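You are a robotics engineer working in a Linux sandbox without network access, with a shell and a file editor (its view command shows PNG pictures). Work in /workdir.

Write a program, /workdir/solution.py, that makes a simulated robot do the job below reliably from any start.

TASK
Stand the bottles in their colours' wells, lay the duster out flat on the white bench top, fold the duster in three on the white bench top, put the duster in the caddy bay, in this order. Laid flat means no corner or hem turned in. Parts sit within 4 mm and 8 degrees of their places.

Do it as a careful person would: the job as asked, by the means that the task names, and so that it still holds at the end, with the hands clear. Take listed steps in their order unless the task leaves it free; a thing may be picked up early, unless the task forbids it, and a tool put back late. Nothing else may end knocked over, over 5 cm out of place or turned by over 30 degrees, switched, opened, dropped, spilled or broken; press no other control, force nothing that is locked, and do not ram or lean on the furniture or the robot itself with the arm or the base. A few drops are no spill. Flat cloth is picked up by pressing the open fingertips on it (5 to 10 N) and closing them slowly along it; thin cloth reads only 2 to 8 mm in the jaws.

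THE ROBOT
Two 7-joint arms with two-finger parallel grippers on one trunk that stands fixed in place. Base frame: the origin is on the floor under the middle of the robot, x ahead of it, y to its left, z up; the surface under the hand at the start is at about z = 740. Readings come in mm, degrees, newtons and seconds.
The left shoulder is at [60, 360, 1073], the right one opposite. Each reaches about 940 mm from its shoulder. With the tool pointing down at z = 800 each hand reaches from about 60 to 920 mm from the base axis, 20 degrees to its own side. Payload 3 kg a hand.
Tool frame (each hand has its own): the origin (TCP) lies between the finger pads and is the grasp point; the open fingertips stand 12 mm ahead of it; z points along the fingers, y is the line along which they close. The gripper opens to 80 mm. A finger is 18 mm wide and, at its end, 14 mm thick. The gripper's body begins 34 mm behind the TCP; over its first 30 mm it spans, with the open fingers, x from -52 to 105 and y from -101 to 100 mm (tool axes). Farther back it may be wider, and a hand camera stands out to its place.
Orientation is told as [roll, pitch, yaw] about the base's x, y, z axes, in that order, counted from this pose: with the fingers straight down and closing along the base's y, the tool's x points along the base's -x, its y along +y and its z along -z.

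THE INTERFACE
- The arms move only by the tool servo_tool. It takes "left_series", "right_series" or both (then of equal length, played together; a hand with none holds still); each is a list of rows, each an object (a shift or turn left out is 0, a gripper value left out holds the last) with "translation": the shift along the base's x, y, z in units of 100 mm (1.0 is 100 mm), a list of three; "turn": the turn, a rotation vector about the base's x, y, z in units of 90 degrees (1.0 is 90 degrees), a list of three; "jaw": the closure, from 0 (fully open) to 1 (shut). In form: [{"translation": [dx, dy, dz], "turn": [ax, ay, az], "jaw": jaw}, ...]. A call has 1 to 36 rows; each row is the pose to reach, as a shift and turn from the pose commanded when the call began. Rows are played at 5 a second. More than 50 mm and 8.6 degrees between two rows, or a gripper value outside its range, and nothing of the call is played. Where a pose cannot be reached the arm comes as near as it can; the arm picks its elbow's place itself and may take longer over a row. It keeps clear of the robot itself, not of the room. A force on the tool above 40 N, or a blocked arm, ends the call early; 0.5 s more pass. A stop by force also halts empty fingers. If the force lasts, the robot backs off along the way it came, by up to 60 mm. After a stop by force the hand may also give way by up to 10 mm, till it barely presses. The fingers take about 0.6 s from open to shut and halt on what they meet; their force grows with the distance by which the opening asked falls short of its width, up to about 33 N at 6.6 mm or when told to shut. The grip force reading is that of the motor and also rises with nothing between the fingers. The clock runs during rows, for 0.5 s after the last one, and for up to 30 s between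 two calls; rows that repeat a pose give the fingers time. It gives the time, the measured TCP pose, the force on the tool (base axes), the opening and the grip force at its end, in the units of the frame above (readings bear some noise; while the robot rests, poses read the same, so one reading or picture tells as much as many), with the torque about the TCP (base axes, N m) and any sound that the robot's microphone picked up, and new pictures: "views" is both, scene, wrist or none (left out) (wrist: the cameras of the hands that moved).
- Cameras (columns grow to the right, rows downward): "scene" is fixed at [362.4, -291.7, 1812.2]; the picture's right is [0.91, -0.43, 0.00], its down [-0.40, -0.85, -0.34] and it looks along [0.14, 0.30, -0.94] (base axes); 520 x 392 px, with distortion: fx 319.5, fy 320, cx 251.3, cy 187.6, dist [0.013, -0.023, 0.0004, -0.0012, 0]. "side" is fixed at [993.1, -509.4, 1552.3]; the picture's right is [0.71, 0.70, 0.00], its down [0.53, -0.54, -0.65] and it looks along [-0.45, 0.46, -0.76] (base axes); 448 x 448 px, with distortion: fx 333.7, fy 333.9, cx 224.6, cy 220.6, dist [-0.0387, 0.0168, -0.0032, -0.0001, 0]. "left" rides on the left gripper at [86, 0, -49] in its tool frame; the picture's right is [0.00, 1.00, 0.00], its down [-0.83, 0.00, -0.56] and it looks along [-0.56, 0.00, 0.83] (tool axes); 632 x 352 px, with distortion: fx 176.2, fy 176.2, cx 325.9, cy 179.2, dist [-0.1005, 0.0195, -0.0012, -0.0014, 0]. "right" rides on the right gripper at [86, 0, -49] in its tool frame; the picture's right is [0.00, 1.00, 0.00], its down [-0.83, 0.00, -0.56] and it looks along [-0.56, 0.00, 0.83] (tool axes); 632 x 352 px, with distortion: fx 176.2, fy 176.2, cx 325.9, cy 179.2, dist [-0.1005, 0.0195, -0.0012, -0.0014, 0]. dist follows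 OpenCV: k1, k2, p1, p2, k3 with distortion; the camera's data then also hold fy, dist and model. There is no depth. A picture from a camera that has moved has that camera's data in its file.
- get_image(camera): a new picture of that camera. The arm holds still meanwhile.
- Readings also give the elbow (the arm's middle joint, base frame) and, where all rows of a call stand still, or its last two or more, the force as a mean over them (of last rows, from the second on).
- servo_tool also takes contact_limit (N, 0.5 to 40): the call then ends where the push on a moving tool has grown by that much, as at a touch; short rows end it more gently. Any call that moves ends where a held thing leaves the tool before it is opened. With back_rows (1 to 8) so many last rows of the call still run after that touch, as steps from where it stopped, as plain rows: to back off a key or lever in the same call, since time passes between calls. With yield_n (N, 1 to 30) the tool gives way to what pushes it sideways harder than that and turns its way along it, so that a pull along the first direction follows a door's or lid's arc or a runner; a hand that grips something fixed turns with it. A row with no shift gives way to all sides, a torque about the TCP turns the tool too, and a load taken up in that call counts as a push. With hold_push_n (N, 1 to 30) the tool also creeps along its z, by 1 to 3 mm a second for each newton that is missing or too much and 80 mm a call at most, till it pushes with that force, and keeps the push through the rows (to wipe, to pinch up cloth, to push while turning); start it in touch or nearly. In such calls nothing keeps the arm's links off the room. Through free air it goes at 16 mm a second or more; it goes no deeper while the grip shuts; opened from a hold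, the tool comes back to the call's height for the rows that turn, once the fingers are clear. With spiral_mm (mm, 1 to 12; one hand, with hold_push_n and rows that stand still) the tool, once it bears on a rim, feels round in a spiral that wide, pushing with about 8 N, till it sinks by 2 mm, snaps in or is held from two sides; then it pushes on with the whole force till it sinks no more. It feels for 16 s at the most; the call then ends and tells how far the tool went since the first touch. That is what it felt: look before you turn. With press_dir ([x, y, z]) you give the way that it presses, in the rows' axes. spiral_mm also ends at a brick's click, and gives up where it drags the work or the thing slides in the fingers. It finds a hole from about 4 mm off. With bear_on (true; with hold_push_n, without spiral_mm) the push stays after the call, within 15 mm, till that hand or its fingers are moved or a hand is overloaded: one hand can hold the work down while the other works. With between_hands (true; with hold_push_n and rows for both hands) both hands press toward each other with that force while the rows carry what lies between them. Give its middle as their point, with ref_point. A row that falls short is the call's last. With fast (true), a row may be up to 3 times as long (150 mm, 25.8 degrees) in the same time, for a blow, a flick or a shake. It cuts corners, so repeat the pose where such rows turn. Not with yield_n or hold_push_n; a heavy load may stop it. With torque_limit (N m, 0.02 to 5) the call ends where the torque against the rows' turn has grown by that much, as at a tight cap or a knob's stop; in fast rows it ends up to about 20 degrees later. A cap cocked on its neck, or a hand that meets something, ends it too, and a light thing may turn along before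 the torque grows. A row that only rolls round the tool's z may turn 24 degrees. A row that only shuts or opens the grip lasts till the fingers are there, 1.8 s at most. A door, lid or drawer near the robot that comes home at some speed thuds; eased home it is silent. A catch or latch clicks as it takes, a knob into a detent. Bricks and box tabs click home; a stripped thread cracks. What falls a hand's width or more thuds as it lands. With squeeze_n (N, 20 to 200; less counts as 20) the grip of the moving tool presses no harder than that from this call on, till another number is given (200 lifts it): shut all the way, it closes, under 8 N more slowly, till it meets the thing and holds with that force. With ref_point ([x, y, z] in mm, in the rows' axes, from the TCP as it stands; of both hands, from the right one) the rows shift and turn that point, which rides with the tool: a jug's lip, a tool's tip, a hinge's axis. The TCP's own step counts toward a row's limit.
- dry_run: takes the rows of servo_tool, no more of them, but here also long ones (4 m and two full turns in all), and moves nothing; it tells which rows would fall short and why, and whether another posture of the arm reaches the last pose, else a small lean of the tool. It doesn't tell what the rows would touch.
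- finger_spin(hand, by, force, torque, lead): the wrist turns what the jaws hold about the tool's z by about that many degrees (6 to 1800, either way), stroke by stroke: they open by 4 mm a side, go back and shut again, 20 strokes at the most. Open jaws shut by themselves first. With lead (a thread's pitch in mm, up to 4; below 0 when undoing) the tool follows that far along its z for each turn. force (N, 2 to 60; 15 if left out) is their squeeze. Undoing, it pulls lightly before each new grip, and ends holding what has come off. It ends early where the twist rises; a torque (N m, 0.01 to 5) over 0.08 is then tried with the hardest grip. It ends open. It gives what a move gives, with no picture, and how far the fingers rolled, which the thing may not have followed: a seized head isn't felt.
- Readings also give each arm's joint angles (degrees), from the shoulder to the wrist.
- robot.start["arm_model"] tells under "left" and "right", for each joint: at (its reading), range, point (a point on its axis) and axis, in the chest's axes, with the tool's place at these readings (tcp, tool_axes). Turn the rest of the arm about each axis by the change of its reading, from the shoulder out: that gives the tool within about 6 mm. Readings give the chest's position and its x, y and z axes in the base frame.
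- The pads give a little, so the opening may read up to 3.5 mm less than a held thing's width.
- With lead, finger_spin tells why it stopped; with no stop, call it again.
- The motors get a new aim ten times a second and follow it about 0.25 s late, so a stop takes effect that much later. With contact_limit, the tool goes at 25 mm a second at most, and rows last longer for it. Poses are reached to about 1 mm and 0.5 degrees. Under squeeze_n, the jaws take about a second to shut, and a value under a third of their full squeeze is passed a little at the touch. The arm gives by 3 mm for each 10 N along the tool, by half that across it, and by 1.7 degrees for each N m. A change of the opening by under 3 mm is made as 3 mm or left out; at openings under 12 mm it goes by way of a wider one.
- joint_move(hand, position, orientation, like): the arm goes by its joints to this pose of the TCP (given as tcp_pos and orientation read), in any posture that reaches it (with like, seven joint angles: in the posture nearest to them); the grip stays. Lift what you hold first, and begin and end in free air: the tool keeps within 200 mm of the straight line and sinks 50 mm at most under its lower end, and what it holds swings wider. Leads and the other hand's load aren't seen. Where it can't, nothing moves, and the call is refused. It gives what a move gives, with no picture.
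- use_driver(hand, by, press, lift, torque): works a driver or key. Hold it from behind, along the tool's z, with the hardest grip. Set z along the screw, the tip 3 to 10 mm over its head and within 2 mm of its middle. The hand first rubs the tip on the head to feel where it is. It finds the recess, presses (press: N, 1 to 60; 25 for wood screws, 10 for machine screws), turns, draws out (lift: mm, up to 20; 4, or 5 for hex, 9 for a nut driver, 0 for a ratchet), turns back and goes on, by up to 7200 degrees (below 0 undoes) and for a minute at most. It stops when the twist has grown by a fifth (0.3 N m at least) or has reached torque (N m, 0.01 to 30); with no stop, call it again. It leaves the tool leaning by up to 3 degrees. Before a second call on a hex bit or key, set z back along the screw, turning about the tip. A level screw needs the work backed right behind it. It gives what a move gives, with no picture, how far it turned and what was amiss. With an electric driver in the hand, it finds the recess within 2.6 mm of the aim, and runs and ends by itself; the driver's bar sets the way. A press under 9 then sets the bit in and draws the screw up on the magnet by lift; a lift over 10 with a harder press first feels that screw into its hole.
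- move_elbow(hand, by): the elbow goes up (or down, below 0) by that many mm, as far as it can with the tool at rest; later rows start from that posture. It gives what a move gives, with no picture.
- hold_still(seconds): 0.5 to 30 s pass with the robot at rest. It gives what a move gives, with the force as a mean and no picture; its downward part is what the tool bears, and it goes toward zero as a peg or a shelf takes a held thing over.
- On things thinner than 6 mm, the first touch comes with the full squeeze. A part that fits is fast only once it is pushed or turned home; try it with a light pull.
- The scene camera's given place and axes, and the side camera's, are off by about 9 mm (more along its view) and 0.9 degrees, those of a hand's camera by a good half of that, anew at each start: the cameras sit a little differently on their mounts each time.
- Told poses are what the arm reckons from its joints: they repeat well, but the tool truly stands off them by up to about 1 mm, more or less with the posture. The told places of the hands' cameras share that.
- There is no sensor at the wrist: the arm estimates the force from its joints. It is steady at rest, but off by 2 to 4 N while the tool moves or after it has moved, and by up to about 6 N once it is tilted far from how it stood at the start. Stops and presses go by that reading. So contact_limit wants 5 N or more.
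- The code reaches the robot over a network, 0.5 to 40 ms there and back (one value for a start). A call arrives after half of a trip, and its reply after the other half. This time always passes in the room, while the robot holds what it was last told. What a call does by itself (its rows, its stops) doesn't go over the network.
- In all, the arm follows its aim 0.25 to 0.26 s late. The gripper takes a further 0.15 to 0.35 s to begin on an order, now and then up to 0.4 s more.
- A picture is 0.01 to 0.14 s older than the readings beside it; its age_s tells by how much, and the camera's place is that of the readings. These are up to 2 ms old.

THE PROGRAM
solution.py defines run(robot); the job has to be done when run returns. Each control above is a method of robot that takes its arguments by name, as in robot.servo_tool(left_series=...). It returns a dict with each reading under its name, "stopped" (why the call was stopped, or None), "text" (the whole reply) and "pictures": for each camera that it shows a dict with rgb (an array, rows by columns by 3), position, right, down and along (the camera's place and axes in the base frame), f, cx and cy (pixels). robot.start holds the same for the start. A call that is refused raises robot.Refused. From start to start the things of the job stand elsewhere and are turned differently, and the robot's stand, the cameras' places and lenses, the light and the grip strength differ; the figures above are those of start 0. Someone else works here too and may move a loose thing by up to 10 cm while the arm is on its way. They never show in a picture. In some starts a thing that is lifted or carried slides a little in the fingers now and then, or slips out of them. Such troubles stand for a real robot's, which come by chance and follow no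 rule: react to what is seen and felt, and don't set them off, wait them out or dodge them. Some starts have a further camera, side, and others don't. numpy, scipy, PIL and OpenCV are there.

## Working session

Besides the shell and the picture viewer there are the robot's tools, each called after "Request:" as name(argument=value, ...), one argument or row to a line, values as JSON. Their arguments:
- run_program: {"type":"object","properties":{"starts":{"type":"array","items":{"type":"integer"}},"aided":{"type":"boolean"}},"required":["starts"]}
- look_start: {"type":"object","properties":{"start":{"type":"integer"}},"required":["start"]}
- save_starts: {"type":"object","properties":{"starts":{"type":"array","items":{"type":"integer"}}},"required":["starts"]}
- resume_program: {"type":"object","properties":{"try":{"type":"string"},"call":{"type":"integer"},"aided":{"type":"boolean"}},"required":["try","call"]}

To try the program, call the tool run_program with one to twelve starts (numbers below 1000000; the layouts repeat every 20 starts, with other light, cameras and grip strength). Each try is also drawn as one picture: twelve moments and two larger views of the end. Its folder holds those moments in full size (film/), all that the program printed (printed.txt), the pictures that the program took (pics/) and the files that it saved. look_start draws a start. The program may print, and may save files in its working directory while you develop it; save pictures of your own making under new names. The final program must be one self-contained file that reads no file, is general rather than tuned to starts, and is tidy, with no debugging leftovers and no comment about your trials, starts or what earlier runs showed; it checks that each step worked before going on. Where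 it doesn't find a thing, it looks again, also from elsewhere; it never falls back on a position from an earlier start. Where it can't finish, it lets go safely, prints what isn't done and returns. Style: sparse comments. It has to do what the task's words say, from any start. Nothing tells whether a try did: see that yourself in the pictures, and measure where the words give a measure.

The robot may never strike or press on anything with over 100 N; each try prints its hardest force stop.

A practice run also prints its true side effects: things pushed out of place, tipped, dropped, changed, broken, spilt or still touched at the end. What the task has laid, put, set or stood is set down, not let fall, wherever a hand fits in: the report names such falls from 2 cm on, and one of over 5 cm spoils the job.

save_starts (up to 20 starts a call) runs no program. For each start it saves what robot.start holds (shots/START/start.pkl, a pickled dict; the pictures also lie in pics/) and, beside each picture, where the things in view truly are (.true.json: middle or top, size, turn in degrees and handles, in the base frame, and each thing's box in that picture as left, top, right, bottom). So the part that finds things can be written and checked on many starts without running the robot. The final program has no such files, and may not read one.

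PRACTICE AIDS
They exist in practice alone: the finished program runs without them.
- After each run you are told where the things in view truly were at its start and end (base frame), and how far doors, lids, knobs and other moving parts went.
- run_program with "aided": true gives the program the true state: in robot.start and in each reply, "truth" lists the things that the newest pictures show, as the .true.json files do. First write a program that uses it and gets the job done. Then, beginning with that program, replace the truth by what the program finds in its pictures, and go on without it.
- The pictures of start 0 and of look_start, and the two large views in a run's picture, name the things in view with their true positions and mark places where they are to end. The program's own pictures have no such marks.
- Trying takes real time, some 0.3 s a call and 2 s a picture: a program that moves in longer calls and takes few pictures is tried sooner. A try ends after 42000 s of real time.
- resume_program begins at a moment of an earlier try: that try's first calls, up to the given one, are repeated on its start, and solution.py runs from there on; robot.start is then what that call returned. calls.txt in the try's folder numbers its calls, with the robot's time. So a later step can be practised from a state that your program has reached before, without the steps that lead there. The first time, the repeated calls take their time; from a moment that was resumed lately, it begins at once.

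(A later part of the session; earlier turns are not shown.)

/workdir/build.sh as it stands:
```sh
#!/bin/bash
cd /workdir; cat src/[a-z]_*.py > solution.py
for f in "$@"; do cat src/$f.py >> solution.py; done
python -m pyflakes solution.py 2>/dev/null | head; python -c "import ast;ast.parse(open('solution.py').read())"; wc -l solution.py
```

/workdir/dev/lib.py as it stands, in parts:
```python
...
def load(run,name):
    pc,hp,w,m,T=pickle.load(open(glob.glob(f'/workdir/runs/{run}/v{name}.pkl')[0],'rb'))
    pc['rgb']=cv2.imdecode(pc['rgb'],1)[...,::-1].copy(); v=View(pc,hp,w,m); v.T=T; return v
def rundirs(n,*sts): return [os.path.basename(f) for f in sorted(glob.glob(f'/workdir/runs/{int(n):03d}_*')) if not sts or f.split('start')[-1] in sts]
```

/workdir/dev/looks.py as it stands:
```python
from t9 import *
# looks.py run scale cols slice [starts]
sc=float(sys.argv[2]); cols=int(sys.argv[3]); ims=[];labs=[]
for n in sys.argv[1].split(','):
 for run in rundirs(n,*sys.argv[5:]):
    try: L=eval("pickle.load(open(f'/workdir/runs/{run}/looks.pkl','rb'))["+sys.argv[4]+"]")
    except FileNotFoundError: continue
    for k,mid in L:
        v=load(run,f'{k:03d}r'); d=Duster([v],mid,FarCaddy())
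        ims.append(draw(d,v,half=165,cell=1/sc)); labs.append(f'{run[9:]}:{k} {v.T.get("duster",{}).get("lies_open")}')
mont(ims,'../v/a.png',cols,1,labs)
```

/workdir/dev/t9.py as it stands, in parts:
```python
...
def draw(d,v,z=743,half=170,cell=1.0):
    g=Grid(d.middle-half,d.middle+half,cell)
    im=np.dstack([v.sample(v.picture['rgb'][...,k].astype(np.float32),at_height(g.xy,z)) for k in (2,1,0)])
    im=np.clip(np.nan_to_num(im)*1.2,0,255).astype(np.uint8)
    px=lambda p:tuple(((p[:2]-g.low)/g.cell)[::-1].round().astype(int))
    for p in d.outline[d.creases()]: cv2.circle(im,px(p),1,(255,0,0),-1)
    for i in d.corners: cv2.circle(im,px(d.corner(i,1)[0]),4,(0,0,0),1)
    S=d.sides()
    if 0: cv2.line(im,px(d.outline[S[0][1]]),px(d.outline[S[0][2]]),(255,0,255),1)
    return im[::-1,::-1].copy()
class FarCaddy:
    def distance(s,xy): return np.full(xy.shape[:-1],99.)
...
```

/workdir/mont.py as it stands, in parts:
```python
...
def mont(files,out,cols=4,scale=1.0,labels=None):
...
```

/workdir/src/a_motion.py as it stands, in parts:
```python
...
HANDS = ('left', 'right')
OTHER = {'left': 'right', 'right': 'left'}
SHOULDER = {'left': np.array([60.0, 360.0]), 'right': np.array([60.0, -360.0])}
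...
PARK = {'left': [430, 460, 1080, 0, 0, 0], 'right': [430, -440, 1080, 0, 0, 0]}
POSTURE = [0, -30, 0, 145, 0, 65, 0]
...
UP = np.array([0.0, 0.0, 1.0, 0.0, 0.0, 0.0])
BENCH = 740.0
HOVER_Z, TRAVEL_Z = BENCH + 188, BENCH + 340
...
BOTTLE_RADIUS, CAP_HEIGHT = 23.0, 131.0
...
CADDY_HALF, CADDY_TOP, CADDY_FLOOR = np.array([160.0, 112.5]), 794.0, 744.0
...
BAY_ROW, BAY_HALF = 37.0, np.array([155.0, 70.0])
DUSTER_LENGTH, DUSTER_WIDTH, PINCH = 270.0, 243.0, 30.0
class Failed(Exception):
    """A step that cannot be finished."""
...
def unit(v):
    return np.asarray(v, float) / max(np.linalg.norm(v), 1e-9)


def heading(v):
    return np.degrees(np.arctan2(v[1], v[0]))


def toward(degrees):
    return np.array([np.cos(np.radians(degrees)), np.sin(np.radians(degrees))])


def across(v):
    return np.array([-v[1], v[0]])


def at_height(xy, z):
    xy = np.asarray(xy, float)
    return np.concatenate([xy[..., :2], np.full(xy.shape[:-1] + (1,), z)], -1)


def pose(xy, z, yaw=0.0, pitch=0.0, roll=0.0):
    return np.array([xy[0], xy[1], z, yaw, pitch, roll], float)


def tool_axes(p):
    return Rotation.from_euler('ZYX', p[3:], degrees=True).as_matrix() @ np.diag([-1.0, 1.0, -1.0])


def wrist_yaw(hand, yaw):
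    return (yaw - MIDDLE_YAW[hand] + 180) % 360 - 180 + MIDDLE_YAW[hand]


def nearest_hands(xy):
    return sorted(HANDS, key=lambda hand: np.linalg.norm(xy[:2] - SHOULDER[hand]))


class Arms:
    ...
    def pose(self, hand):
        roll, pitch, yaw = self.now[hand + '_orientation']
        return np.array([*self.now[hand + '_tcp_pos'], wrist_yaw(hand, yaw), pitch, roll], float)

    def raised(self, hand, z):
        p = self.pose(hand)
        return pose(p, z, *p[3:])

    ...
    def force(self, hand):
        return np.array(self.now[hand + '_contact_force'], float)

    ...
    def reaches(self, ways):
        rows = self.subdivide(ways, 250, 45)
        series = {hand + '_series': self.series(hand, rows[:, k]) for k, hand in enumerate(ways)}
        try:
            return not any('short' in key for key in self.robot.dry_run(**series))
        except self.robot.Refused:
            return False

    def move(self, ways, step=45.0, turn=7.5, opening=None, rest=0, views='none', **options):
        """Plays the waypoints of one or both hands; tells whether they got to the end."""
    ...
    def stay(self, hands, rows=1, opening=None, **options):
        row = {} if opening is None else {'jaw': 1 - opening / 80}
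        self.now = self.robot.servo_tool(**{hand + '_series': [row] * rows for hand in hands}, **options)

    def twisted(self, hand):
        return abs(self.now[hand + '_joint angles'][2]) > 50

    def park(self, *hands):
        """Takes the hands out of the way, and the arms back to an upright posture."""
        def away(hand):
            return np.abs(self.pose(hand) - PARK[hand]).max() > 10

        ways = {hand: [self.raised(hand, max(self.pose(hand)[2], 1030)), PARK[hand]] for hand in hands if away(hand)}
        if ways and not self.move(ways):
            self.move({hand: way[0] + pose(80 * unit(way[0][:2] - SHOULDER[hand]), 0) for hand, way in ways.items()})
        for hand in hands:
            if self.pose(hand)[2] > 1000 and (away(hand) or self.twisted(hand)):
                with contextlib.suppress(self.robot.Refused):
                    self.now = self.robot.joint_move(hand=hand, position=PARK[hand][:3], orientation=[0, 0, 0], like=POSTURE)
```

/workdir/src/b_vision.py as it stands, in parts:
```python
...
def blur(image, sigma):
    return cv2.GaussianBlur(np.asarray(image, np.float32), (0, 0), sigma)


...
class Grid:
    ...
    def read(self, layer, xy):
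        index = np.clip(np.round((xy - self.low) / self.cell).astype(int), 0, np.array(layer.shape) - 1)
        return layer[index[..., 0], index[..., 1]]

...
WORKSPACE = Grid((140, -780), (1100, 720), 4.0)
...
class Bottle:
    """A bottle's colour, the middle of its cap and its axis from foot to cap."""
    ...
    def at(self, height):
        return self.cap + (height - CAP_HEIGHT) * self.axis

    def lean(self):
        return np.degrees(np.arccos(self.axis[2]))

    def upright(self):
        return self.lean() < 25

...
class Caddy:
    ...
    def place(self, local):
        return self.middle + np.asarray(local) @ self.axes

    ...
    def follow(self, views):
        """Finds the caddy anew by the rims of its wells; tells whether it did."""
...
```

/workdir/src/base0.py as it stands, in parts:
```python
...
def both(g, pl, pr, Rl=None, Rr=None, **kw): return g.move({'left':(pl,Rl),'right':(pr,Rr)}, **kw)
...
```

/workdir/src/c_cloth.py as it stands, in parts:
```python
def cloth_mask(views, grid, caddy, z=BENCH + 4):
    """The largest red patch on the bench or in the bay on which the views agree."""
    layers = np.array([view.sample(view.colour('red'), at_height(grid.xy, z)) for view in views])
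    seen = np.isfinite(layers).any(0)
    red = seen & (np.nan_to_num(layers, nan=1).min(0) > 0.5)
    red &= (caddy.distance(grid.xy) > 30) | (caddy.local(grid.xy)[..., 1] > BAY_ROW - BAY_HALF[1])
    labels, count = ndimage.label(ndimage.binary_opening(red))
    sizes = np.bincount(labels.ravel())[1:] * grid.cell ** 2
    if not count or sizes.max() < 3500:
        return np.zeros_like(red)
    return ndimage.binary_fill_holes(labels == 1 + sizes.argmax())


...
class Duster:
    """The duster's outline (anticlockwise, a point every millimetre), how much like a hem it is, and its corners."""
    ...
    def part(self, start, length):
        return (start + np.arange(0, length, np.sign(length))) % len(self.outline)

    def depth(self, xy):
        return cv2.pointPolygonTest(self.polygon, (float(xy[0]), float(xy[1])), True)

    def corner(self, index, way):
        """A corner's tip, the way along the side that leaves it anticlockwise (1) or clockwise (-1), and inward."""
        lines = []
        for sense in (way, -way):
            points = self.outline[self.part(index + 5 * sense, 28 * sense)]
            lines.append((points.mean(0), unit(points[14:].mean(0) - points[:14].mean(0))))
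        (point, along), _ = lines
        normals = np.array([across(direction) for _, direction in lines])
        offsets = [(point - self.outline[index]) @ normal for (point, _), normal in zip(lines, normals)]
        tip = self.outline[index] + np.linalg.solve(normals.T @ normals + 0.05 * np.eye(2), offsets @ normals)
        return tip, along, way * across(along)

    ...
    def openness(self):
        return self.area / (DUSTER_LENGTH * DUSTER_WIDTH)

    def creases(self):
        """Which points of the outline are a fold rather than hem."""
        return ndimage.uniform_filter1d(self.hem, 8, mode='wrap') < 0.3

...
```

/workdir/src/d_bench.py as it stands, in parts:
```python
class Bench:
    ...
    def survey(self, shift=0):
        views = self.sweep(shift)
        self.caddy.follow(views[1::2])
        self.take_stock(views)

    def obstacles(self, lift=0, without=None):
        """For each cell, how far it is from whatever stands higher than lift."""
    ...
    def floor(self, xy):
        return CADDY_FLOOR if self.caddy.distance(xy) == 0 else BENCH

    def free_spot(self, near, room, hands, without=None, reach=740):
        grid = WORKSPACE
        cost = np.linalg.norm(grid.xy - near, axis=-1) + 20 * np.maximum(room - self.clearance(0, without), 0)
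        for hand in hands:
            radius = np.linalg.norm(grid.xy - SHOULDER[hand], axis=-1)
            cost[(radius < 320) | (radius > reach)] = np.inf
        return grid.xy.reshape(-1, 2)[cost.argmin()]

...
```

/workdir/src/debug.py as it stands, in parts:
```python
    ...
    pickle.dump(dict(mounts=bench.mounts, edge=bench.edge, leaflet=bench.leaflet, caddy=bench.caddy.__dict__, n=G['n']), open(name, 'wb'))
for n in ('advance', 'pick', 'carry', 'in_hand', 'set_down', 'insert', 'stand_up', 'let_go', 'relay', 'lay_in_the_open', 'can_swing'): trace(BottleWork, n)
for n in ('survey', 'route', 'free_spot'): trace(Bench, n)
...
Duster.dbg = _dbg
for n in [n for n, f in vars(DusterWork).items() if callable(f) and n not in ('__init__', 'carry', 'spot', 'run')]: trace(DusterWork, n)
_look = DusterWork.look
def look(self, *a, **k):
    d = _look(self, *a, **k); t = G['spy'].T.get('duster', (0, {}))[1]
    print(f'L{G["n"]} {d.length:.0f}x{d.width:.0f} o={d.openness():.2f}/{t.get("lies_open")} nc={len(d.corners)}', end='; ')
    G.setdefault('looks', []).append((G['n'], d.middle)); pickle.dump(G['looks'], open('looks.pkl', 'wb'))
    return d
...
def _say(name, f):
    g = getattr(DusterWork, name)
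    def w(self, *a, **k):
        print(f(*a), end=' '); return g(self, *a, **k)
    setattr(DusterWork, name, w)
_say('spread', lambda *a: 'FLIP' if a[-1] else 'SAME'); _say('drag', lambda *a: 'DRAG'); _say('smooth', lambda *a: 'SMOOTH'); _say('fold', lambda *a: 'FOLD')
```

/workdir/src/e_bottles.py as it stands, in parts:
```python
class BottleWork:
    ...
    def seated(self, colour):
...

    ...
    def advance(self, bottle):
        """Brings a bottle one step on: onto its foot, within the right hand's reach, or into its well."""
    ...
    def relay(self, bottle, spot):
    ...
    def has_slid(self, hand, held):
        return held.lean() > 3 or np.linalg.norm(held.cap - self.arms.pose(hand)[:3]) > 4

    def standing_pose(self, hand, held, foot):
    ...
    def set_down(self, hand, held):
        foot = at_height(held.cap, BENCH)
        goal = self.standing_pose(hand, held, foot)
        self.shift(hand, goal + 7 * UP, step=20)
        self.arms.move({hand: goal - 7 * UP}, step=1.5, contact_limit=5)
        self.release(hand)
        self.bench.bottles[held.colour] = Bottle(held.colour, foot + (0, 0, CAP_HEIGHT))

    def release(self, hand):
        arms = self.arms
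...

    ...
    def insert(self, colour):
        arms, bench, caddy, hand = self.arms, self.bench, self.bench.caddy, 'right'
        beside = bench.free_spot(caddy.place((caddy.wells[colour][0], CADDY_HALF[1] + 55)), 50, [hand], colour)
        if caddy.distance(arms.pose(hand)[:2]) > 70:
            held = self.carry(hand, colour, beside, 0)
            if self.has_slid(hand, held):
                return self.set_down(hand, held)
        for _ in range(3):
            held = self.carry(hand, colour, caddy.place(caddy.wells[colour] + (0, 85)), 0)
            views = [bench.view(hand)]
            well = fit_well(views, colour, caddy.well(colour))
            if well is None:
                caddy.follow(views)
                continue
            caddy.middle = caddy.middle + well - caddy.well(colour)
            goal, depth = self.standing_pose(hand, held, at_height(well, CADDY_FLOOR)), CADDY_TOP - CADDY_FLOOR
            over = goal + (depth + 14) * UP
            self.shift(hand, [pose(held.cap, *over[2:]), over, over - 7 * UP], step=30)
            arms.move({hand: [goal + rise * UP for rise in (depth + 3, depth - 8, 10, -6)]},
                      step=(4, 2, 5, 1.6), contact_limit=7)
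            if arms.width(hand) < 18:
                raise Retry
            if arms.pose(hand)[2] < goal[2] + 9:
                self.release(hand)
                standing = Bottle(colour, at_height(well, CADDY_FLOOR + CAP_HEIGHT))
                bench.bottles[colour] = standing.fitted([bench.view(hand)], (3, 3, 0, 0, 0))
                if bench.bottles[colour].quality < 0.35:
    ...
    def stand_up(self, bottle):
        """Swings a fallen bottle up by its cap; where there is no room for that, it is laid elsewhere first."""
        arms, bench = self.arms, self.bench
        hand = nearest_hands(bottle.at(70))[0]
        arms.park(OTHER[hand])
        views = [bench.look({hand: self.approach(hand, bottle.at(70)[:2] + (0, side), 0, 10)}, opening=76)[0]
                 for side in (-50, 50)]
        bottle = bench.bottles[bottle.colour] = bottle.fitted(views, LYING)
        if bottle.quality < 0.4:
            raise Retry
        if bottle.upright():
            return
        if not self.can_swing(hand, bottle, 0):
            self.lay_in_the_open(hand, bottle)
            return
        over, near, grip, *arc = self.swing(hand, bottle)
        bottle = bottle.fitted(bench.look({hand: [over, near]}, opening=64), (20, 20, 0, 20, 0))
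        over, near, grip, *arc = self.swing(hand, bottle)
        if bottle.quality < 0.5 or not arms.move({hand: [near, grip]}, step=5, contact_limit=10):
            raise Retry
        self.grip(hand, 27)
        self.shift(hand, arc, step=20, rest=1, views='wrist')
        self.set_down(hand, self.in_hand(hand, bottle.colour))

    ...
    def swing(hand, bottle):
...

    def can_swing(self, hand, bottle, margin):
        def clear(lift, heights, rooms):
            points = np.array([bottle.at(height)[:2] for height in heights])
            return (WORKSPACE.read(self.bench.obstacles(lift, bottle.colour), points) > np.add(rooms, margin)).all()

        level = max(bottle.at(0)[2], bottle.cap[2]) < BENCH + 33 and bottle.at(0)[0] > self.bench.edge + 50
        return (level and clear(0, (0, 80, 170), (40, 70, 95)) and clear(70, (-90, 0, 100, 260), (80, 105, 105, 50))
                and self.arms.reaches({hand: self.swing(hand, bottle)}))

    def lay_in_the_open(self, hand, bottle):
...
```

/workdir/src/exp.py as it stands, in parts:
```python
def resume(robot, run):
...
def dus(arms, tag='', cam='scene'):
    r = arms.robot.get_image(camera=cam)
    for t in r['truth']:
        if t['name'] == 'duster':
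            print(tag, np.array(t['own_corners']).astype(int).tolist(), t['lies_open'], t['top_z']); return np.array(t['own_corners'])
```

```bash
cd /workdir && python - <<'E'
import re
p='src/e_bottles.py'; s=open(p).read()
s=s.replace("""        return held.lean() > 3 or np.linalg.norm(held.cap - self.arms.pose(hand)[:3]) > 4
""","""        return held.lean() > 3 or (np.abs(held.cap - self.arms.pose(hand)[:3]) > (4, 4, 7)).any()
""")
s=s.replace("""        if caddy.distance(arms.pose(hand)[:2]) > 70:
""","""        if caddy.distance(arms.pose(hand)) > caddy.distance(beside) + 20:
""")
s=s.replace("(depth + 3, depth - 8, 10, -6)","(depth + 3, depth - 8, 10, -9)").replace("goal - 7 * UP}, step=1.5","goal - 10 * UP}, step=1.5")
i=s.index("    def can_swing(self")
s=s[:i]+'''    def swing_room(self, colour, feet, along):
        """The room that is left round bottle and hand in a swing from each of these feet."""
        rooms = [feet[..., 0] + min(150 * along[0], 0) - self.bench.edge - 40]
        for lift, needs in ((0, {0: 40, 80: 70, 170: 95}), (70, {-90: 80, 0: 105, 100: 105, 260: 50})):
            free = self.bench.obstacles(lift, colour)
            rooms += [WORKSPACE.read(free, feet + height * along) - need for height, need in needs.items()]
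        return np.min(rooms, 0)

    def can_swing(self, hand, bottle):
        return (max(bottle.at(0)[2], bottle.cap[2]) < BENCH + 33
                and self.swing_room(bottle.colour, bottle.at(0)[:2], unit(bottle.axis[:2])) > 0
                and self.arms.reaches({hand: self.swing(hand, bottle)}))

    def open_places(self, hand, bottle):
        """Places where the bottle could be swung up, the best first."""
        feet, places = WORKSPACE.xy.reshape(-1, 2), []
        for along in toward(np.arange(-120, 121, 30)).T:
            radius = np.linalg.norm(feet + 70 * along - SHOULDER[hand], axis=1)
            cost = (np.abs(radius - 500) + 0.3 * np.linalg.norm(feet - bottle.at(0)[:2], axis=1)
                    + 30 * np.maximum(25 - self.swing_room(bottle.colour, feet, along), 0))
            cap = at_height(feet[cost.argmin()] + CAP_HEIGHT * along, BENCH + BOTTLE_RADIUS)
            places.append((cost.min(), Bottle(bottle.colour, cap, (*along, 0))))
        return (place for _, place in sorted(places, key=lambda entry: entry[0]) if self.can_swing(hand, place))

    def make_room(self, hand, bottle):
        """Lays a fallen bottle in the open, or else takes a bottle that hinders this out of the way."""
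        bench, middle = self.bench, bottle.at(70)[:2]
        standing = [other for other in bench.bottles.values() if other and other.upright()]
        crowding = [other for other in standing if other.distance(middle) < 108]
        if not crowding and any(self.lay_at(hand, bottle, place) for place in self.open_places(hand, bottle)):
            return
        other = next(iter(crowding + [other for other in standing if not self.seated(other.colour)]), None)
        if other is None:
            raise Retry
        if self.seated(other.colour) or bench.caddy.distance(middle) < 30:
            self.relay(other, bench.free_spot((bench.edge + 340, 150), 70, HANDS, other.colour))
        else:
            self.advance(other)

    def lay_at(self, hand, bottle, place):
        """Takes a fallen bottle by its middle to another place; tells whether the arm could reach both."""
        arms, middle = self.arms, bottle.at(70)
        free, rise = self.bench.obstacles(70, bottle.colour), np.degrees(np.arcsin(bottle.axis[2]))
        for sign in sorted((1, -1), key=lambda sign: -WORKSPACE.read(free, bottle.at(70 - 110 * sign)[:2])):
            grip = pose(middle, middle[2] + 4, wrist_yaw(hand, heading(sign * bottle.axis)), -sign * rise / 2)
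            goal = pose(place.at(70), place.cap[2] + 4, wrist_yaw(hand, heading(sign * place.axis)), sign * rise / 2)
            over, beyond = (pose(end, HOVER_Z + 10, *end[3:]) for end in (grip, goal))
            if arms.reaches({hand: [over, grip, over, beyond, goal]}):
                arms.move({hand: over}, opening=76)
                arms.move({hand: grip}, step=5, contact_limit=10)
                if arms.pose(hand)[2] > grip[2] + 8:
                    raise Retry
                self.grip(hand, 2 * BOTTLE_RADIUS)
                self.shift(hand, [over, beyond, goal + 30 * UP], step=30)
                arms.move({hand: goal - 8 * UP}, step=2, contact_limit=6)
                self.release(hand)
                self.bench.bottles[bottle.colour] = place
                return True
        return False
'''
s=s.replace("""        if not self.can_swing(hand, bottle, 0):
            self.lay_in_the_open(hand, bottle)
""","""        if not self.can_swing(hand, bottle):
            self.make_room(hand, bottle)
""")
open(p,'w').write(s)
p='src/debug.py'; s=open(p).read()
s=s.replace("'lay_in_the_open'","'make_room', 'lay_at'")
open(p,'w').write(s)
p='src/a_motion.py'; s=open(p).read()
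old=s[s.index("        ways = {hand: [self.raised(hand, max(self.pose(hand)[2], 1030))"):]
new='''        def eased(hand):
            here = self.pose(hand)
            outward = here[:2] - SHOULDER[hand]
            shift = np.clip(500 - np.linalg.norm(outward), -100, 100) * unit(outward)
            return [pose(here[:2] + shift, z, here[3]) for z in (max(here[2], HOVER_Z), 1030)]

        ways = {hand: [self.raised(hand, max(self.pose(hand)[2], 1030)), PARK[hand]] for hand in hands if away(hand)}
        if ways and not self.move(ways):
            self.move({hand: eased(hand) for hand in ways})
        for hand in hands:
            if self.pose(hand)[2] > 950 and (away(hand) or self.twisted(hand)):
                with contextlib.suppress(self.robot.Refused):
                    self.now = self.robot.joint_move(hand=hand, position=PARK[hand][:3], orientation=[0, 0, 0], like=POSTURE)
'''
s=s.replace(old,new); open(p,'w').write(s)
E
cat > dev/t20.py <<'E'
from t9 import *
def gap(d,i):
    lines=[]
    for s in (1,-1):
        P=d.outline[d.part(i+22*s,36*s)]; lines.append((P.mean(0),across(unit(P[18:].mean(0)-P[:18].mean(0)))))
    N=np.array([n for _,n in lines]); tip=np.linalg.solve(N,[p@n for p,n in lines])
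    return -d.depth(tip)
for n in (27,28,29,30):
 for run in rundirs(n):
    try: L=pickle.load(open(f'/workdir/runs/{run}/looks.pkl','rb'))
    except FileNotFoundError: continue
    for k,mid in L:
        v=load(run,f'{k:03d}r'); d=Duster([v],mid,FarCaddy()); t=v.T.get('duster',{})
        if d.openness()<0.85 or len(d.corners)!=4: continue
        lab,c=ndimage.label(d.creases())
        C=np.array(t['own_corners'])
        print(run,k,t['lies_open'],round(d.openness(),2),np.bincount(lab)[1:],np.round([gap(d,i) for i in d.corners],1),np.round([d.depth(c) for c in C]))
E
cd dev; python t20.py
```

```text
027_start42 2 0.86 0.87 [] [2.2 0.9 3.  2.7] [-3. -1. -1. -2.]
027_start42 9 0.98 0.98 [] [3.3 2.1 7.  2.4] [-3. -2. -1. -2.]
027_start42 16 0.94 0.94 [] [2.8 3.5 3.5 7.7] [-3. -1. -0. -2.]
027_start42 23 0.99 0.99 [] [3.7 0.9 5.7 4.8] [-3. -1. -1. -3.]
027_start42 30 0.93 0.93 [] [2.4 4.7 3.5 8.7] [-3. -2.  0. -2.]
030_start41 134 0.85 0.88 [ 6 16 33 10  8 56 33 15] [4.1 0.6 3.6 2.1] [-1.  7.  9.  6.]
030_start41 149 0.98 0.99 [ 9 53] [ 6.3  2.4  0.9 -0.8] [ 1.  6. -1.  3.]
030_start41 164 0.99 1.01 [] [1.8 4.2 0.5 2.5] [3. 5. 0. 4.]
030_start43 254 0.87 0.88 [257] [-3.1  3.5  3.4  2.4] [-3.  4.  4.  4.]
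030_start43 268 0.97 0.98 [] [ 3.4 10.7  3.1  2.8] [-1.  6. -0.  7.]
030_start45 225 0.91 0.94 [96] [10.2  5.4  0.   2. ] [ 1.  2. 18.  6.]
030_start45 239 0.96 0.99 [] [3.5 2.1 2.2 2. ] [ 1. 10. -1.  2.]
030_start46 113 0.89 0.9 [10 21 10 10  6 31] [4.2 1.1 1.6 2.1] [-1.  6.  3.  1.]
030_start46 127 0.97 0.98 [9] [3.9 2.7 2.3 4.1] [ 1.  6. -1. -2.]
030_start46 134 0.99 1.0 [13] [4.7 1.3 2.  2.4] [ 0.  4.  1. -3.]
030_start46 148 0.99 1.0 [] [3.1 2.6 3.4 2.6] [ 4.  5.  1. -2.]
030_start48 169 0.88 0.89 [ 59  13 174] [ 4.2  2.5 -0.5  4.6] [-2.  8. 10. 12.]
030_start48 184 0.93 0.95 [ 4 59] [2.9 4.  2.  4.3] [-1.  8.  5.  3.]
030_start49 178 0.9 0.9 [259] [1.  3.3 4.2 2.4] [1. 6. 3. 2.]
030_start49 189 0.87 0.88 [  9 263] [0.7 1.8 4.4 2.3] [1. 6. 4. 1.]
030_start52 113 0.89 0.89 [ 79 149] [-0.8  2.6  4.4  1.5] [-4.  5.  5.  3.]
030_start52 128 0.99 0.98 [4] [2.5 7.3 3.6 1.7] [-3.  5.  1. -3.]
030_start52 134 0.99 0.99 [4] [4.  4.9 2.7 2.9] [-3.  3.  1. -2.]
030_start52 149 0.87 0.87 [256] [ 3.5  2.2  4.5 -0.5] [ 1. 10.  2. -1.]
030_start52 164 0.97 0.97 [19] [7.  1.4 0.2 4.8] [-1.  1. -2. -1.]
030_start52 170 0.99 0.99 [21] [8.3 2.2 2.1 4. ] [-2. -1. -2. -2.]
030_start52 184 0.98 1.0 [] [2.5 1.  3.8 0.7] [ 1.  5.  0. -0.]
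030_start54 144 0.89 0.89 [251   7] [2.8 1.8 5.4 2.5] [-1.  6.  5.  5.]
030_start54 159 0.98 0.99 [] [1.2 8.8 5.3 4. ] [-1.  5.  0.  0.]
030_start57 151 0.89 0.9 [ 19   5   4 118] [5.4 0.9 4.4 4.8] [-0.  6.  6.  3.]
030_start57 165 0.98 0.99 [12] [5.3 2.3 2.1 8.4] [1. 6. 0. 7.]
030_start57 171 0.99 1.0 [12] [ 4.5  3.1  2.5 11.1] [1. 3. 0. 9.]
030_start57 185 0.85 0.87 [263   7] [-1.   4.  10.5  1.1] [4. 6. 1. 9.]
030_start58 438 0.86 0.87 [235] [1.2 6.  0.5 4.7] [-3. -2.  0.  8.]
```

```bash
cd /workdir/dev && cat > t21.py <<'E'
from t9 import *
ims=[];labs=[]
for st,k in ((57,171),(46,134),(52,170),(41,149),(43,268),(54,159)):
    run=f'030_start{st}'; v=load(run,f'{k:03d}r'); mid=dict(pickle.load(open(f'/workdir/runs/{run}/looks.pkl','rb')))[k]
    d=Duster([v],mid,FarCaddy()); C=np.array(v.T['duster']['own_corners'],float)
    for j,c in enumerate(C):
        d.middle=c[:2]+unit(mid-c[:2])*20; im=draw(d,v,half=40,cell=0.4)
        p=((d.middle-c[:2])/0.4+100)[::-1].astype(int); cv2.drawMarker(im,tuple(p),(0,255,0),0,6)
        ims.append(im); labs.append(f'{st}:{k} c{j} z{c[2]-740:.0f}')
mont(ims,'../v/a.png',8,1,labs)
E
python t21.py
```

```text
(no output)
```

View /workdir/v/a.png

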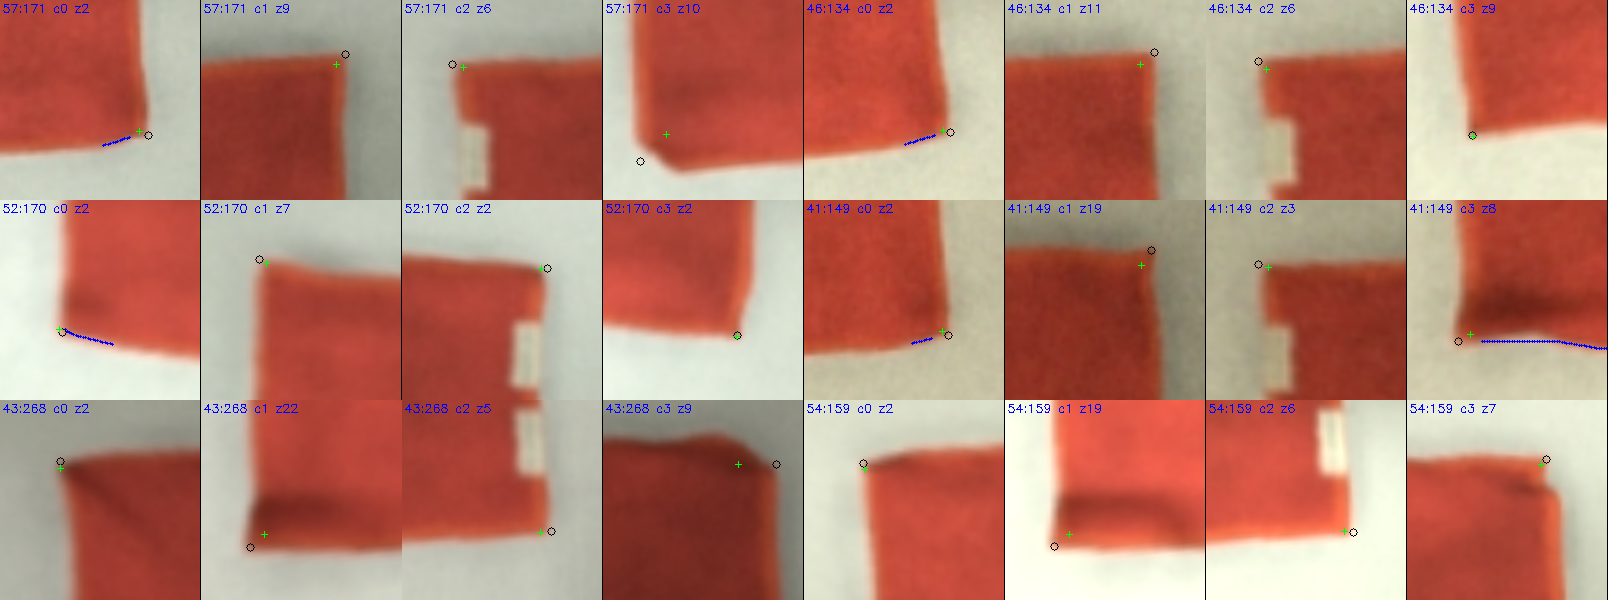

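```bash
cd /workdir && python - <<'E'
p='src/c_cloth.py'; s=open(p).read()
s=s.replace("(caddy.distance(grid.xy) > 30)","(caddy.distance(grid.xy) > 200)")
i=s.index("    def corner(self")
s=s[:i]+'''    def corner(self, index, way=1, skip=5):
        """A corner's tip, the way along the side that leaves it anticlockwise (1) or clockwise (-1), and inward."""
        lines = []
        for sense in (way, -way):
            points = self.outline[self.part(index + skip * sense, 28 * sense)]
            lines.append((points.mean(0), unit(points[14:].mean(0) - points[:14].mean(0))))
        along = lines[0][1]
        normals = np.array([across(direction) for _, direction in lines])
        offsets = [(point - self.outline[index]) @ normal for (point, _), normal in zip(lines, normals)]
        tip = self.outline[index] + np.linalg.solve(normals.T @ normals + 0.05 * np.eye(2), offsets @ normals)
        return tip, along, way * across(along)

    def blunt_corners(self):
        return [index for index in self.corners if self.depth(self.corner(index, skip=24)[0]) < -8]

    def hold(self, index, way, inset):
        """Where, and at which yaw, both fingertips stand on the cloth beside a corner, closing across its side."""
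        tip, along, inward = self.corner(index, way)
        places = [tip + run * along + (inset + PINCH / 2) * inward for run in range(max(15, 2 * inset), 50, 3)]
        return next((xy for xy in places if self.depth(xy + (PINCH / 2 + 7) * inward) > 9), places[-1]), heading(along)

    def sides(self):
        """Pairs of corners, with a score for being the two ends of one hem, the best first."""
        found = []
        for a, b in itertools.permutations(self.corners, 2):
            length, chord = (b - a) % len(self.outline), np.linalg.norm(self.outline[b] - self.outline[a])
            if 90 < chord < 1.1 * DUSTER_LENGTH and length < len(self.outline) / 2:
                ends = sum(self.hem[self.part(k + 4 * way, 30 * way)].mean() for k in (a, b) for way in (1, -1))
                misfit = max(DUSTER_WIDTH - chord, 0) / 200 + max(length - DUSTER_LENGTH, 0) / 40
                found.append((4 * self.hem[self.part(a, length)].mean() + ends - misfit, a, b))
        return sorted(found, reverse=True)

    def openness(self):
        return self.area / (DUSTER_LENGTH * DUSTER_WIDTH)

    def creases(self):
        """The stretches of the outline that are a fold rather than hem."""
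        labels, count = ndimage.label(ndimage.uniform_filter1d(self.hem, 8, mode='wrap') < 0.3)
        cut_off = [self.part(index - 20, 40) for index in self.blunt_corners()]
        stretches = (np.flatnonzero(labels == k + 1) for k in range(count))
        return [stretch for stretch in stretches if len(stretch) > 28 or np.isin(stretch, cut_off).any()]

    def turned_under(self, a, b):
        """Whether the folds away from this side mostly have their flap, with its hem, hidden underneath."""
        rays = self.outline + np.arange(7, 80)[:, None, None] * self.inward
        inner = ndimage.distance_transform_edt(self.mask) > 8
        on_top = self.grid.read(blur(self.hem_map, 1.5) * inner, rays).max(0) > 0.6
        free = self.part(b, (a - b) % len(self.outline))
        return sum(np.isin(stretch, free).sum() * np.sign(0.5 - on_top[stretch].mean()) for stretch in self.creases()) > 0
'''
open(p,'w').write(s)
E
cat > src/f_duster.py <<'E'


class DusterWork:
    """Lays the duster out by two corners, folds its near and far thirds in, and lays the strip in the bay."""

    # A pinch's way in each fold: its share of the duster's depth, height and lean; it opens at the third point.
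    FOLDS = (((0.1, 60, 0), (0.27, 72, 20), (0.445, 55, 35), (0.62, 60, 35), (0.62, 90, 0)),
             ((0.1, 60, 0), (0.29, 75, 20), (0.485, 57, 35), (0.66, 62, 35), (0.66, 90, 0)))

    def __init__(self, arms, bench):
        self.arms, self.bench = arms, bench
        self.near = WORKSPACE.xy[bench.cloth].mean(0) if bench.cloth.any() else self.spot()
        self.duster = self.span = self.depth = None

    def run(self):
        for _ in range(5):
            self.lay_flat()
            with contextlib.suppress(Retry):
                for step in (self.fold, self.fold, self.stow):
                    self.repeat(step)
                return
        raise Failed('the duster did not stay folded')

    def repeat(self, step):
        """Tries a step again for as long as a miss leaves the duster folded as it was."""
        thirds = self.thirds()
        for missed in range(4):
            try:
                return step(missed)
            except Retry:
                self.let_go()
            self.look()
            if self.thirds() != thirds:
                break
        raise Retry

    def thirds(self):
        """How many thirds of its depth the duster covers; None if it is no such oblong."""
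        duster = self.duster
        for thirds in (1, 2, 3):
            width, length = sorted((self.span, thirds * self.depth / 3))
            if (-15 < duster.width - width < 30 and -25 < duster.length - length < 40
                    and duster.area > 0.8 * duster.length * duster.width):
                return thirds
        return None

    def spot(self):
        """The middle of the place where the duster is laid out."""
        edge = self.bench.edge
        row = np.array([(np.clip(480, edge + 175, edge + 215), y) for y in range(-200, 201, 10)])
        cramped = np.maximum(255 - self.bench.caddy.distance(row), 0)
        return row[(20 * cramped + np.abs(row[:, 1])).argmin()]

    def look(self):
        arms, bench = self.arms, self.bench
        for shift in (0, 0, 60, -50, 0):
            hand, side = ('right', 1) if np.linalg.norm(self.near - SHOULDER['right']) < 700 else ('left', -1)
            arms.park(OTHER[hand], *[hand] * arms.twisted(hand))
            way = [arms.raised(hand, max(arms.pose(hand)[2], HOVER_Z)), pose(self.near + (0, 55 * side), 965, 90 * side, 20)]
            try:
                self.duster = Duster(bench.look({hand: way}, opening=80), self.near, bench.caddy)
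            except Retry:
                bench.survey(shift)
                self.near = WORKSPACE.xy[bench.cloth].mean(0) if bench.cloth.any() else self.near
                continue
            off, self.near = np.linalg.norm(self.duster.middle - self.near), self.duster.middle
            if off < 35:
                return self.duster
        raise Failed('the duster was not found')

    def grips(self, a, b, inset):
        """For each hand, its end of this side, the way along it and the pose there; None if they can't take it."""
        duster = self.duster
        for ends in sorted(itertools.permutations(((a, 1), (b, -1))), key=lambda ends: -duster.outline[ends[0][0], 1]):
            holds = [duster.hold(index, way, inset) for index, way in ends]
            places = [pose(xy, BENCH + 14, wrist_yaw(hand, yaw)) for hand, (xy, yaw) in zip(HANDS, holds)]
            apart = (places[0] - places[1])[:2]
            if (np.linalg.norm(apart) > 125 and apart[1] > -40 and all(map(self.has_room, places))
                    and self.arms.reaches({hand: [place + 140 * UP, place] for hand, place in zip(HANDS, places)})):
                return {hand: (*end, place) for hand, end, place in zip(HANDS, ends, places)}
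        return None

    def has_room(self, place):
        body = place[:2] + [(x, y, 0) for x in (-30, 105) for y in (-100, 0, 100)] @ tool_axes(place).T[:, :2]
        return place[0] > self.bench.edge + 25 and self.bench.caddy.distance(body).min() > 5

    def take(self, grips, inset):
        views = self.bench.look({hand: [place + 140 * UP, place + 70 * UP] for hand, (_, _, place) in grips.items()},
                                opening=PINCH)
        places = {}
        for view, (hand, (index, way, place)) in zip(views, grips.items()):
            close = Duster([view], place[:2], self.bench.caddy)
            gaps = np.linalg.norm(close.outline[close.corners] - self.duster.outline[index], axis=1)
            if not len(gaps) or gaps.min() > 35:
                raise Retry
            xy = close.hold(close.corners[gaps.argmin()], way, inset)[0] if gaps.min() < 8 else place
            places[hand] = pose(xy, *place[2:])
        self.pinch(places)
        return places

    def press(self, places, push, opening=None):
        arms = self.arms
        ways = {hand: [place + 45 * UP, place + 8 * UP] for hand, place in places.items()}
        if not arms.move(ways, step=(30, 8), opening=opening):
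            raise Retry
        for _ in range(4):
            arms.stay(places, 6, hold_push_n=push)
            if all(arms.force(hand)[2] > push - 2 for hand in places):
                break

    def pinch(self, places):
        self.press(places, 8)
        self.arms.stay(places, opening=0, squeeze_n=40)
        self.carry({hand: self.arms.pose(hand) + 12 * UP for hand in places}, step=6)

    def carry(self, ways, **options):
        if not self.arms.move(ways, **options) or not all(map(self.holds, ways)):
            raise Retry

    def holds(self, hand):
        return 1.2 < self.arms.width(hand) < 25

    def release(self, hands, opening=40):
        self.arms.stay(hands, opening=opening)
        self.arms.move({hand: self.arms.pose(hand) + 60 * UP for hand in hands}, step=12)

    def let_go(self):
        """Lays down what is still held, over the bench, and lifts the hands off it."""
        arms, spot, ways = self.arms, self.spot(), {}
        for hand in filter(self.holds, HANDS):
            here = arms.pose(hand)
            xy = np.clip(here[:2], spot - (0, 130), spot + (0, 130)) if here[2] > BENCH + 120 else here
            ways[hand] = [pose(xy, z, here[3]) for z in (here[2], min(here[2], BENCH + 30))]
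        if ways:
            arms.move(ways, step=15)
        self.release(HANDS)

    def spread(self, grips, inset, overturn):
        """Lifts the duster by the ends of one side, draws that taut and trails it down onto the bench."""
        arms, spot, sense = self.arms, self.spot(), grips['left' if overturn else 'right'][1]

        def apart():
            return np.linalg.norm((arms.pose('left') - arms.pose('right'))[:3])

        def abreast(span, *points):
            return {hand: [pose(spot + (sense * x, side * span / 2), BENCH + z, -90 * side) for x, z in points]
                    for hand, side in zip(HANDS, (1, -1))}

        self.take(grips, inset)
        top = (-180, 280)
        self.carry({hand: arms.pose(hand) + 50 * UP for hand in HANDS}, step=20)
        self.near = spot
        self.carry(abreast(apart() - 3, top), step=25, rest=2)
        taut = not arms.move(abreast(DUSTER_LENGTH - 32, top), step=1.5, contact_limit=5)
        self.carry(abreast(apart() - 5 * taut, top, (65, 55), (105, 32)), step=(5, 18, 12))
        self.release(HANDS, PINCH)

    def drag(self, ends, inset):
        """Draws the duster by one of these corners toward where that would lie when laid out; tells whether it could."""
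        arms, duster, spot = self.arms, self.duster, self.spot()
        for index, way in sorted(ends, key=lambda end: duster.outline[end[0]] @ (duster.middle - spot - (60, 0))):
            xy, yaw = duster.hold(index, way, inset)
            outward = unit(xy - duster.middle)
            target = spot + np.clip(170 * outward, -115, 115)
            for hand in nearest_hands(xy):
                arms.park(OTHER[hand])
                for turn in sorted((wrist_yaw(hand, yaw), wrist_yaw(hand, yaw + 180)), key=abs):
                    place, goal = pose(xy, BENCH + 14, turn), pose(target, BENCH + 30, turn)
                    if self.has_room(place) and arms.reaches({hand: [place + 140 * UP, place, goal]}):
                        arms.move({hand: place + 140 * UP}, opening=PINCH)
                        self.pinch({hand: place})
                        self.carry({hand: goal}, step=15)
                        self.release([hand], PINCH)
                        self.near = target - 110 * outward
                        return True
        return False

    def fetch(self):
        """Lifts the duster by any free part of it, also out of the bay, and trails it down in the open."""
        arms, caddy, spot, xy = self.arms, self.bench.caddy, self.spot(), self.duster.grid.xy
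        in_bay = (BAY_HALF - np.abs(caddy.local(xy) - (0, BAY_ROW))).min(-1)
        room = np.min([ndimage.distance_transform_edt(self.duster.mask), xy[..., 0] - self.bench.edge - 25,
                       np.maximum(in_bay - 35, caddy.distance(xy) - 45)], 0)
        xy = xy.reshape(-1, 2)[np.where(self.duster.mask, room, -np.inf).argmax()]
        hand = nearest_hands(xy)[0]
        place = pose(xy, self.bench.floor(xy) + 19, heading(-caddy.axes[1]) if caddy.distance(xy) < 120 else 0)
        arms.park(OTHER[hand])
        arms.move({hand: place + 200 * UP}, opening=44)
        self.pinch({hand: place})
        self.near = spot
        way = [pose(spot + (x, 0), BENCH + z, place[3]) for x, z in ((-80, 280), (-80, 200), (80, 35))]
        self.carry({hand: [place + 260 * UP, *way]}, step=20)
        self.release([hand])

    def smooth(self):
        """Strokes each diagonal out to its length with the fingertips and wipes on over its corners."""
        arms = self.arms
        tips = np.array([self.duster.corner(index, skip=15)[0] for index in self.duster.corners])
        for pair in sorted((tips[::2], tips[1::2]), key=lambda pair: -np.linalg.norm(pair[0] - pair[1])):
            ends = pair[np.argsort(-pair[:, 1])]
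            stroke = np.clip((np.hypot(DUSTER_LENGTH, DUSTER_WIDTH) - np.linalg.norm(ends[0] - ends[1])) / 2 + 3, 0, 25)
            outward = {hand: pose(unit(a - b), 0) for hand, a, b in zip(HANDS, ends, ends[::-1])}
            places = {hand: pose(tip, BENCH + 14, wrist_yaw(hand, heading(-outward[hand]))) - 45 * outward[hand]
                      for hand, tip in zip(HANDS, ends)}
            arms.move({hand: place + 90 * UP for hand, place in places.items()}, opening=0)
            self.press(places, 4)
            if stroke > 2:
                arms.move({hand: arms.pose(hand) + stroke * outward[hand] for hand in HANDS}, step=2, hold_push_n=4)
            arms.move({hand: [arms.pose(hand) + run * outward[hand] + rise * UP for run, rise in ((0, 3), (55, 3), (55, 90))]
                       for hand in HANDS}, step=(1.5, 5, 25))

    def lay_flat(self):
        smoothed = doubted = missed = plain = 0
        dragged = False
        for _ in range(30):
            duster = self.look()
            creased = sum(map(len, duster.creases()))
            try:
                if (len(duster.corners) == 4 and duster.openness() > (0.93 if creased else 0.85)
                        and np.linalg.norm(duster.middle - self.spot()) < 60 and np.abs(duster.long_axis).min() < 0.35):
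                    open_enough = duster.openness() > (1.2, 0.97, 0.96, 0.93)[smoothed]
                    if open_enough and creased <= 40 * doubted and (smoothed == 3 or not duster.blunt_corners()):
                        crosswise = abs(duster.long_axis[1]) > 0.7
                        self.span, self.depth = (DUSTER_LENGTH, DUSTER_WIDTH)[::1 if crosswise else -1]
                        return
                    if smoothed < (1 if creased else 3):
                        smoothed += 1
                        self.smooth()
                        continue
                    doubted += open_enough
                smoothed, inset, sides = 0, (8 if duster.openness() < 0.8 else 3) + 3 * (missed % 4), duster.sides()
                for score, a, b in sides[:6]:
                    if (dragged or score > sides[0][0] - 0.3) and (grips := self.grips(a, b, inset)):
                        overturn = duster.turned_under(a, b) or plain > 2
                        self.spread(grips, inset, overturn)
                        dragged, plain = False, 0 if overturn else plain + 1
                        break
                else:
                    if dragged or not sides or not self.drag(zip(sides[0][1:], (1, -1)), inset):
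                        self.fetch()
                    dragged = not dragged
                missed = 0
            except Retry:
                missed += 1
                self.let_go()
        raise Failed('the duster could not be laid flat')

    def fold(self, missed):
        duster, thirds, inset = self.duster, self.thirds(), 3 + 2 * missed
        stage, heading_in = 3 - thirds, 1 if thirds == 3 else -1
        a, b = (duster.corners[(duster.outline[duster.corners] @ (heading_in, side * heading_in)).argmin()] for side in (-1, 1))
        inward, grips = across(unit(duster.outline[b] - duster.outline[a])), self.grips(a, b, inset)
        if not grips:
            raise Retry
        ways = {hand: [pose(place[:2] + (share * self.depth - 4 * missed) * inward, BENCH + z, place[3], 0, -grips[hand][1] * lean)
                       for share, z, lean in self.FOLDS[stage]] for hand, place in self.take(grips, inset).items()}
        self.carry({hand: way[:3] for hand, way in ways.items()}, step=9)
        self.arms.stay(HANDS, opening=50)
        self.arms.move({hand: way[3:] for hand, way in ways.items()}, step=8)
        self.near = self.near + inward * self.depth / 6
        self.look()
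        if self.thirds() != thirds - 1:
            raise Retry

    def look_into_bay(self):
        arms, caddy = self.arms, self.bench.caddy
        arms.move({'right': arms.raised('right', 990)})
        views = [self.bench.look({'right': pose(caddy.place(local), 990, 0, pitch)}, opening=80)[0]
                 for local, pitch in (((-20, 110), 10), ((140, 10), 30))]
        caddy.follow(views)
        return views

    def stow(self, missed):
        arms, caddy, hand = self.arms, self.bench.caddy, 'right'
        self.look_into_bay()
        duster = self.look()
        if caddy.distance(duster.outline).min() < 35:
            raise Retry
        along = duster.long_axis * np.sign(duster.long_axis[1])
        place = pose(duster.middle - (self.span / 2 - 14 - 4 * missed) * along, BENCH + 19, heading(along) - 90)
        arms.move({hand: place + 140 * UP}, opening=50)
        self.pinch({hand: place})
        yaw, end = heading(-caddy.axes[1]), 20 - self.span / 2
        way = [pose(caddy.place((x, BAY_ROW + 8)), BENCH + z, yaw) for x, z in ((120, 330), (120, 280), (end + 28, 60), (end, 32))]
        self.carry({hand: [pose(duster.middle, BENCH + 330, place[3]), way[0]]}, step=20, rest=3)
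        self.near = caddy.place((0, BAY_ROW))
        self.carry({hand: way[1:]}, step=12)
        self.release([hand])
        self.centre()

    def centre(self):
        """Slides the folded duster to the middle of the bay under the fingertips."""
        arms, caddy, hand = self.arms, self.bench.caddy, 'right'
        for nudges in itertools.count():
            duster = self.duster = Duster(self.look_into_bay(), self.near, caddy, CADDY_FLOOR + 10)
            print('BAY', caddy.local(duster.middle) - (0, BAY_ROW), duster.dbg()); dus(arms, '', 'right')
            if self.thirds() != 1 or (np.abs(caddy.local(duster.outline) - (0, BAY_ROW)) > BAY_HALF + 8).any():
                raise Retry
            shift = caddy.place((0, BAY_ROW)) - duster.middle
            turn = (heading(caddy.axes[0]) - heading(duster.long_axis) + 90) % 180 - 90
            if nudges == 3 or (np.linalg.norm(shift) < 3 and abs(turn) < 4):
                return
            place = pose(duster.middle, CADDY_FLOOR + 26, heading(-caddy.axes[1]) - turn / 2, -10)
            arms.move({hand: place + 200 * UP}, opening=80)
            self.press({hand: place}, 5)
            arms.move({hand: arms.pose(hand) + pose(shift, 0, turn)}, step=2, turn=1.5, rest=1)
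            arms.move({hand: arms.pose(hand) + 60 * UP}, step=12)
E
python - <<'E'
p='/workdir/src/debug.py'; s=open(p).read()
s=s.replace("('__init__', 'carry', 'spot', 'run')","('__init__', 'carry', 'spot', 'run', 'holds', 'has_room', 'press', 'release')")
s=s.replace("nc={len(d.corners)}', end","c{len(d.corners)} k{sum(map(len, d.creases()))} b{len(d.blunt_corners())} z{t.get(\"top_z\", 740) - 740:.0f}', end")
s=s.replace("_say('fold', lambda *a: 'FOLD')","_say('fold', lambda *a: 'FOLD'); _say('fetch', lambda *a: 'FETCH'); _say('stow', lambda *a: 'STOW')")
s=s.replace("for t in r['truth']:","for t in r.get('truth', []):")
open(p,'w').write(s)
p='/workdir/dev/t9.py'; s=open(p).read()
s=s.replace("for p in d.outline[d.creases()]:","for p in [q for c in d.creases() for q in d.outline[c]]:").replace("99.)","999.)")
open(p,'w').write(s)
p='/workdir/dev/looks.py'; s=open(p).read()
s=s.replace("{k:03d}r","{k:03d}?"); open(p,'w').write(s)
E
cat > src/run_x.py <<'E'
def run(robot):
    arms, bench, d = resume(robot, '030_start57')
    dus(arms, 'before', 'right')
    _lay = d.lay_flat
    def lay():
        _lay(); dus(arms, 'flat', 'right')
    d.lay_flat = lay
    try: d.run()
    except Failed as e: print('failed', e)
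    arms.park(*HANDS)
E
./build.sh debug exp run_x
```

```text
1485 solution.py
```

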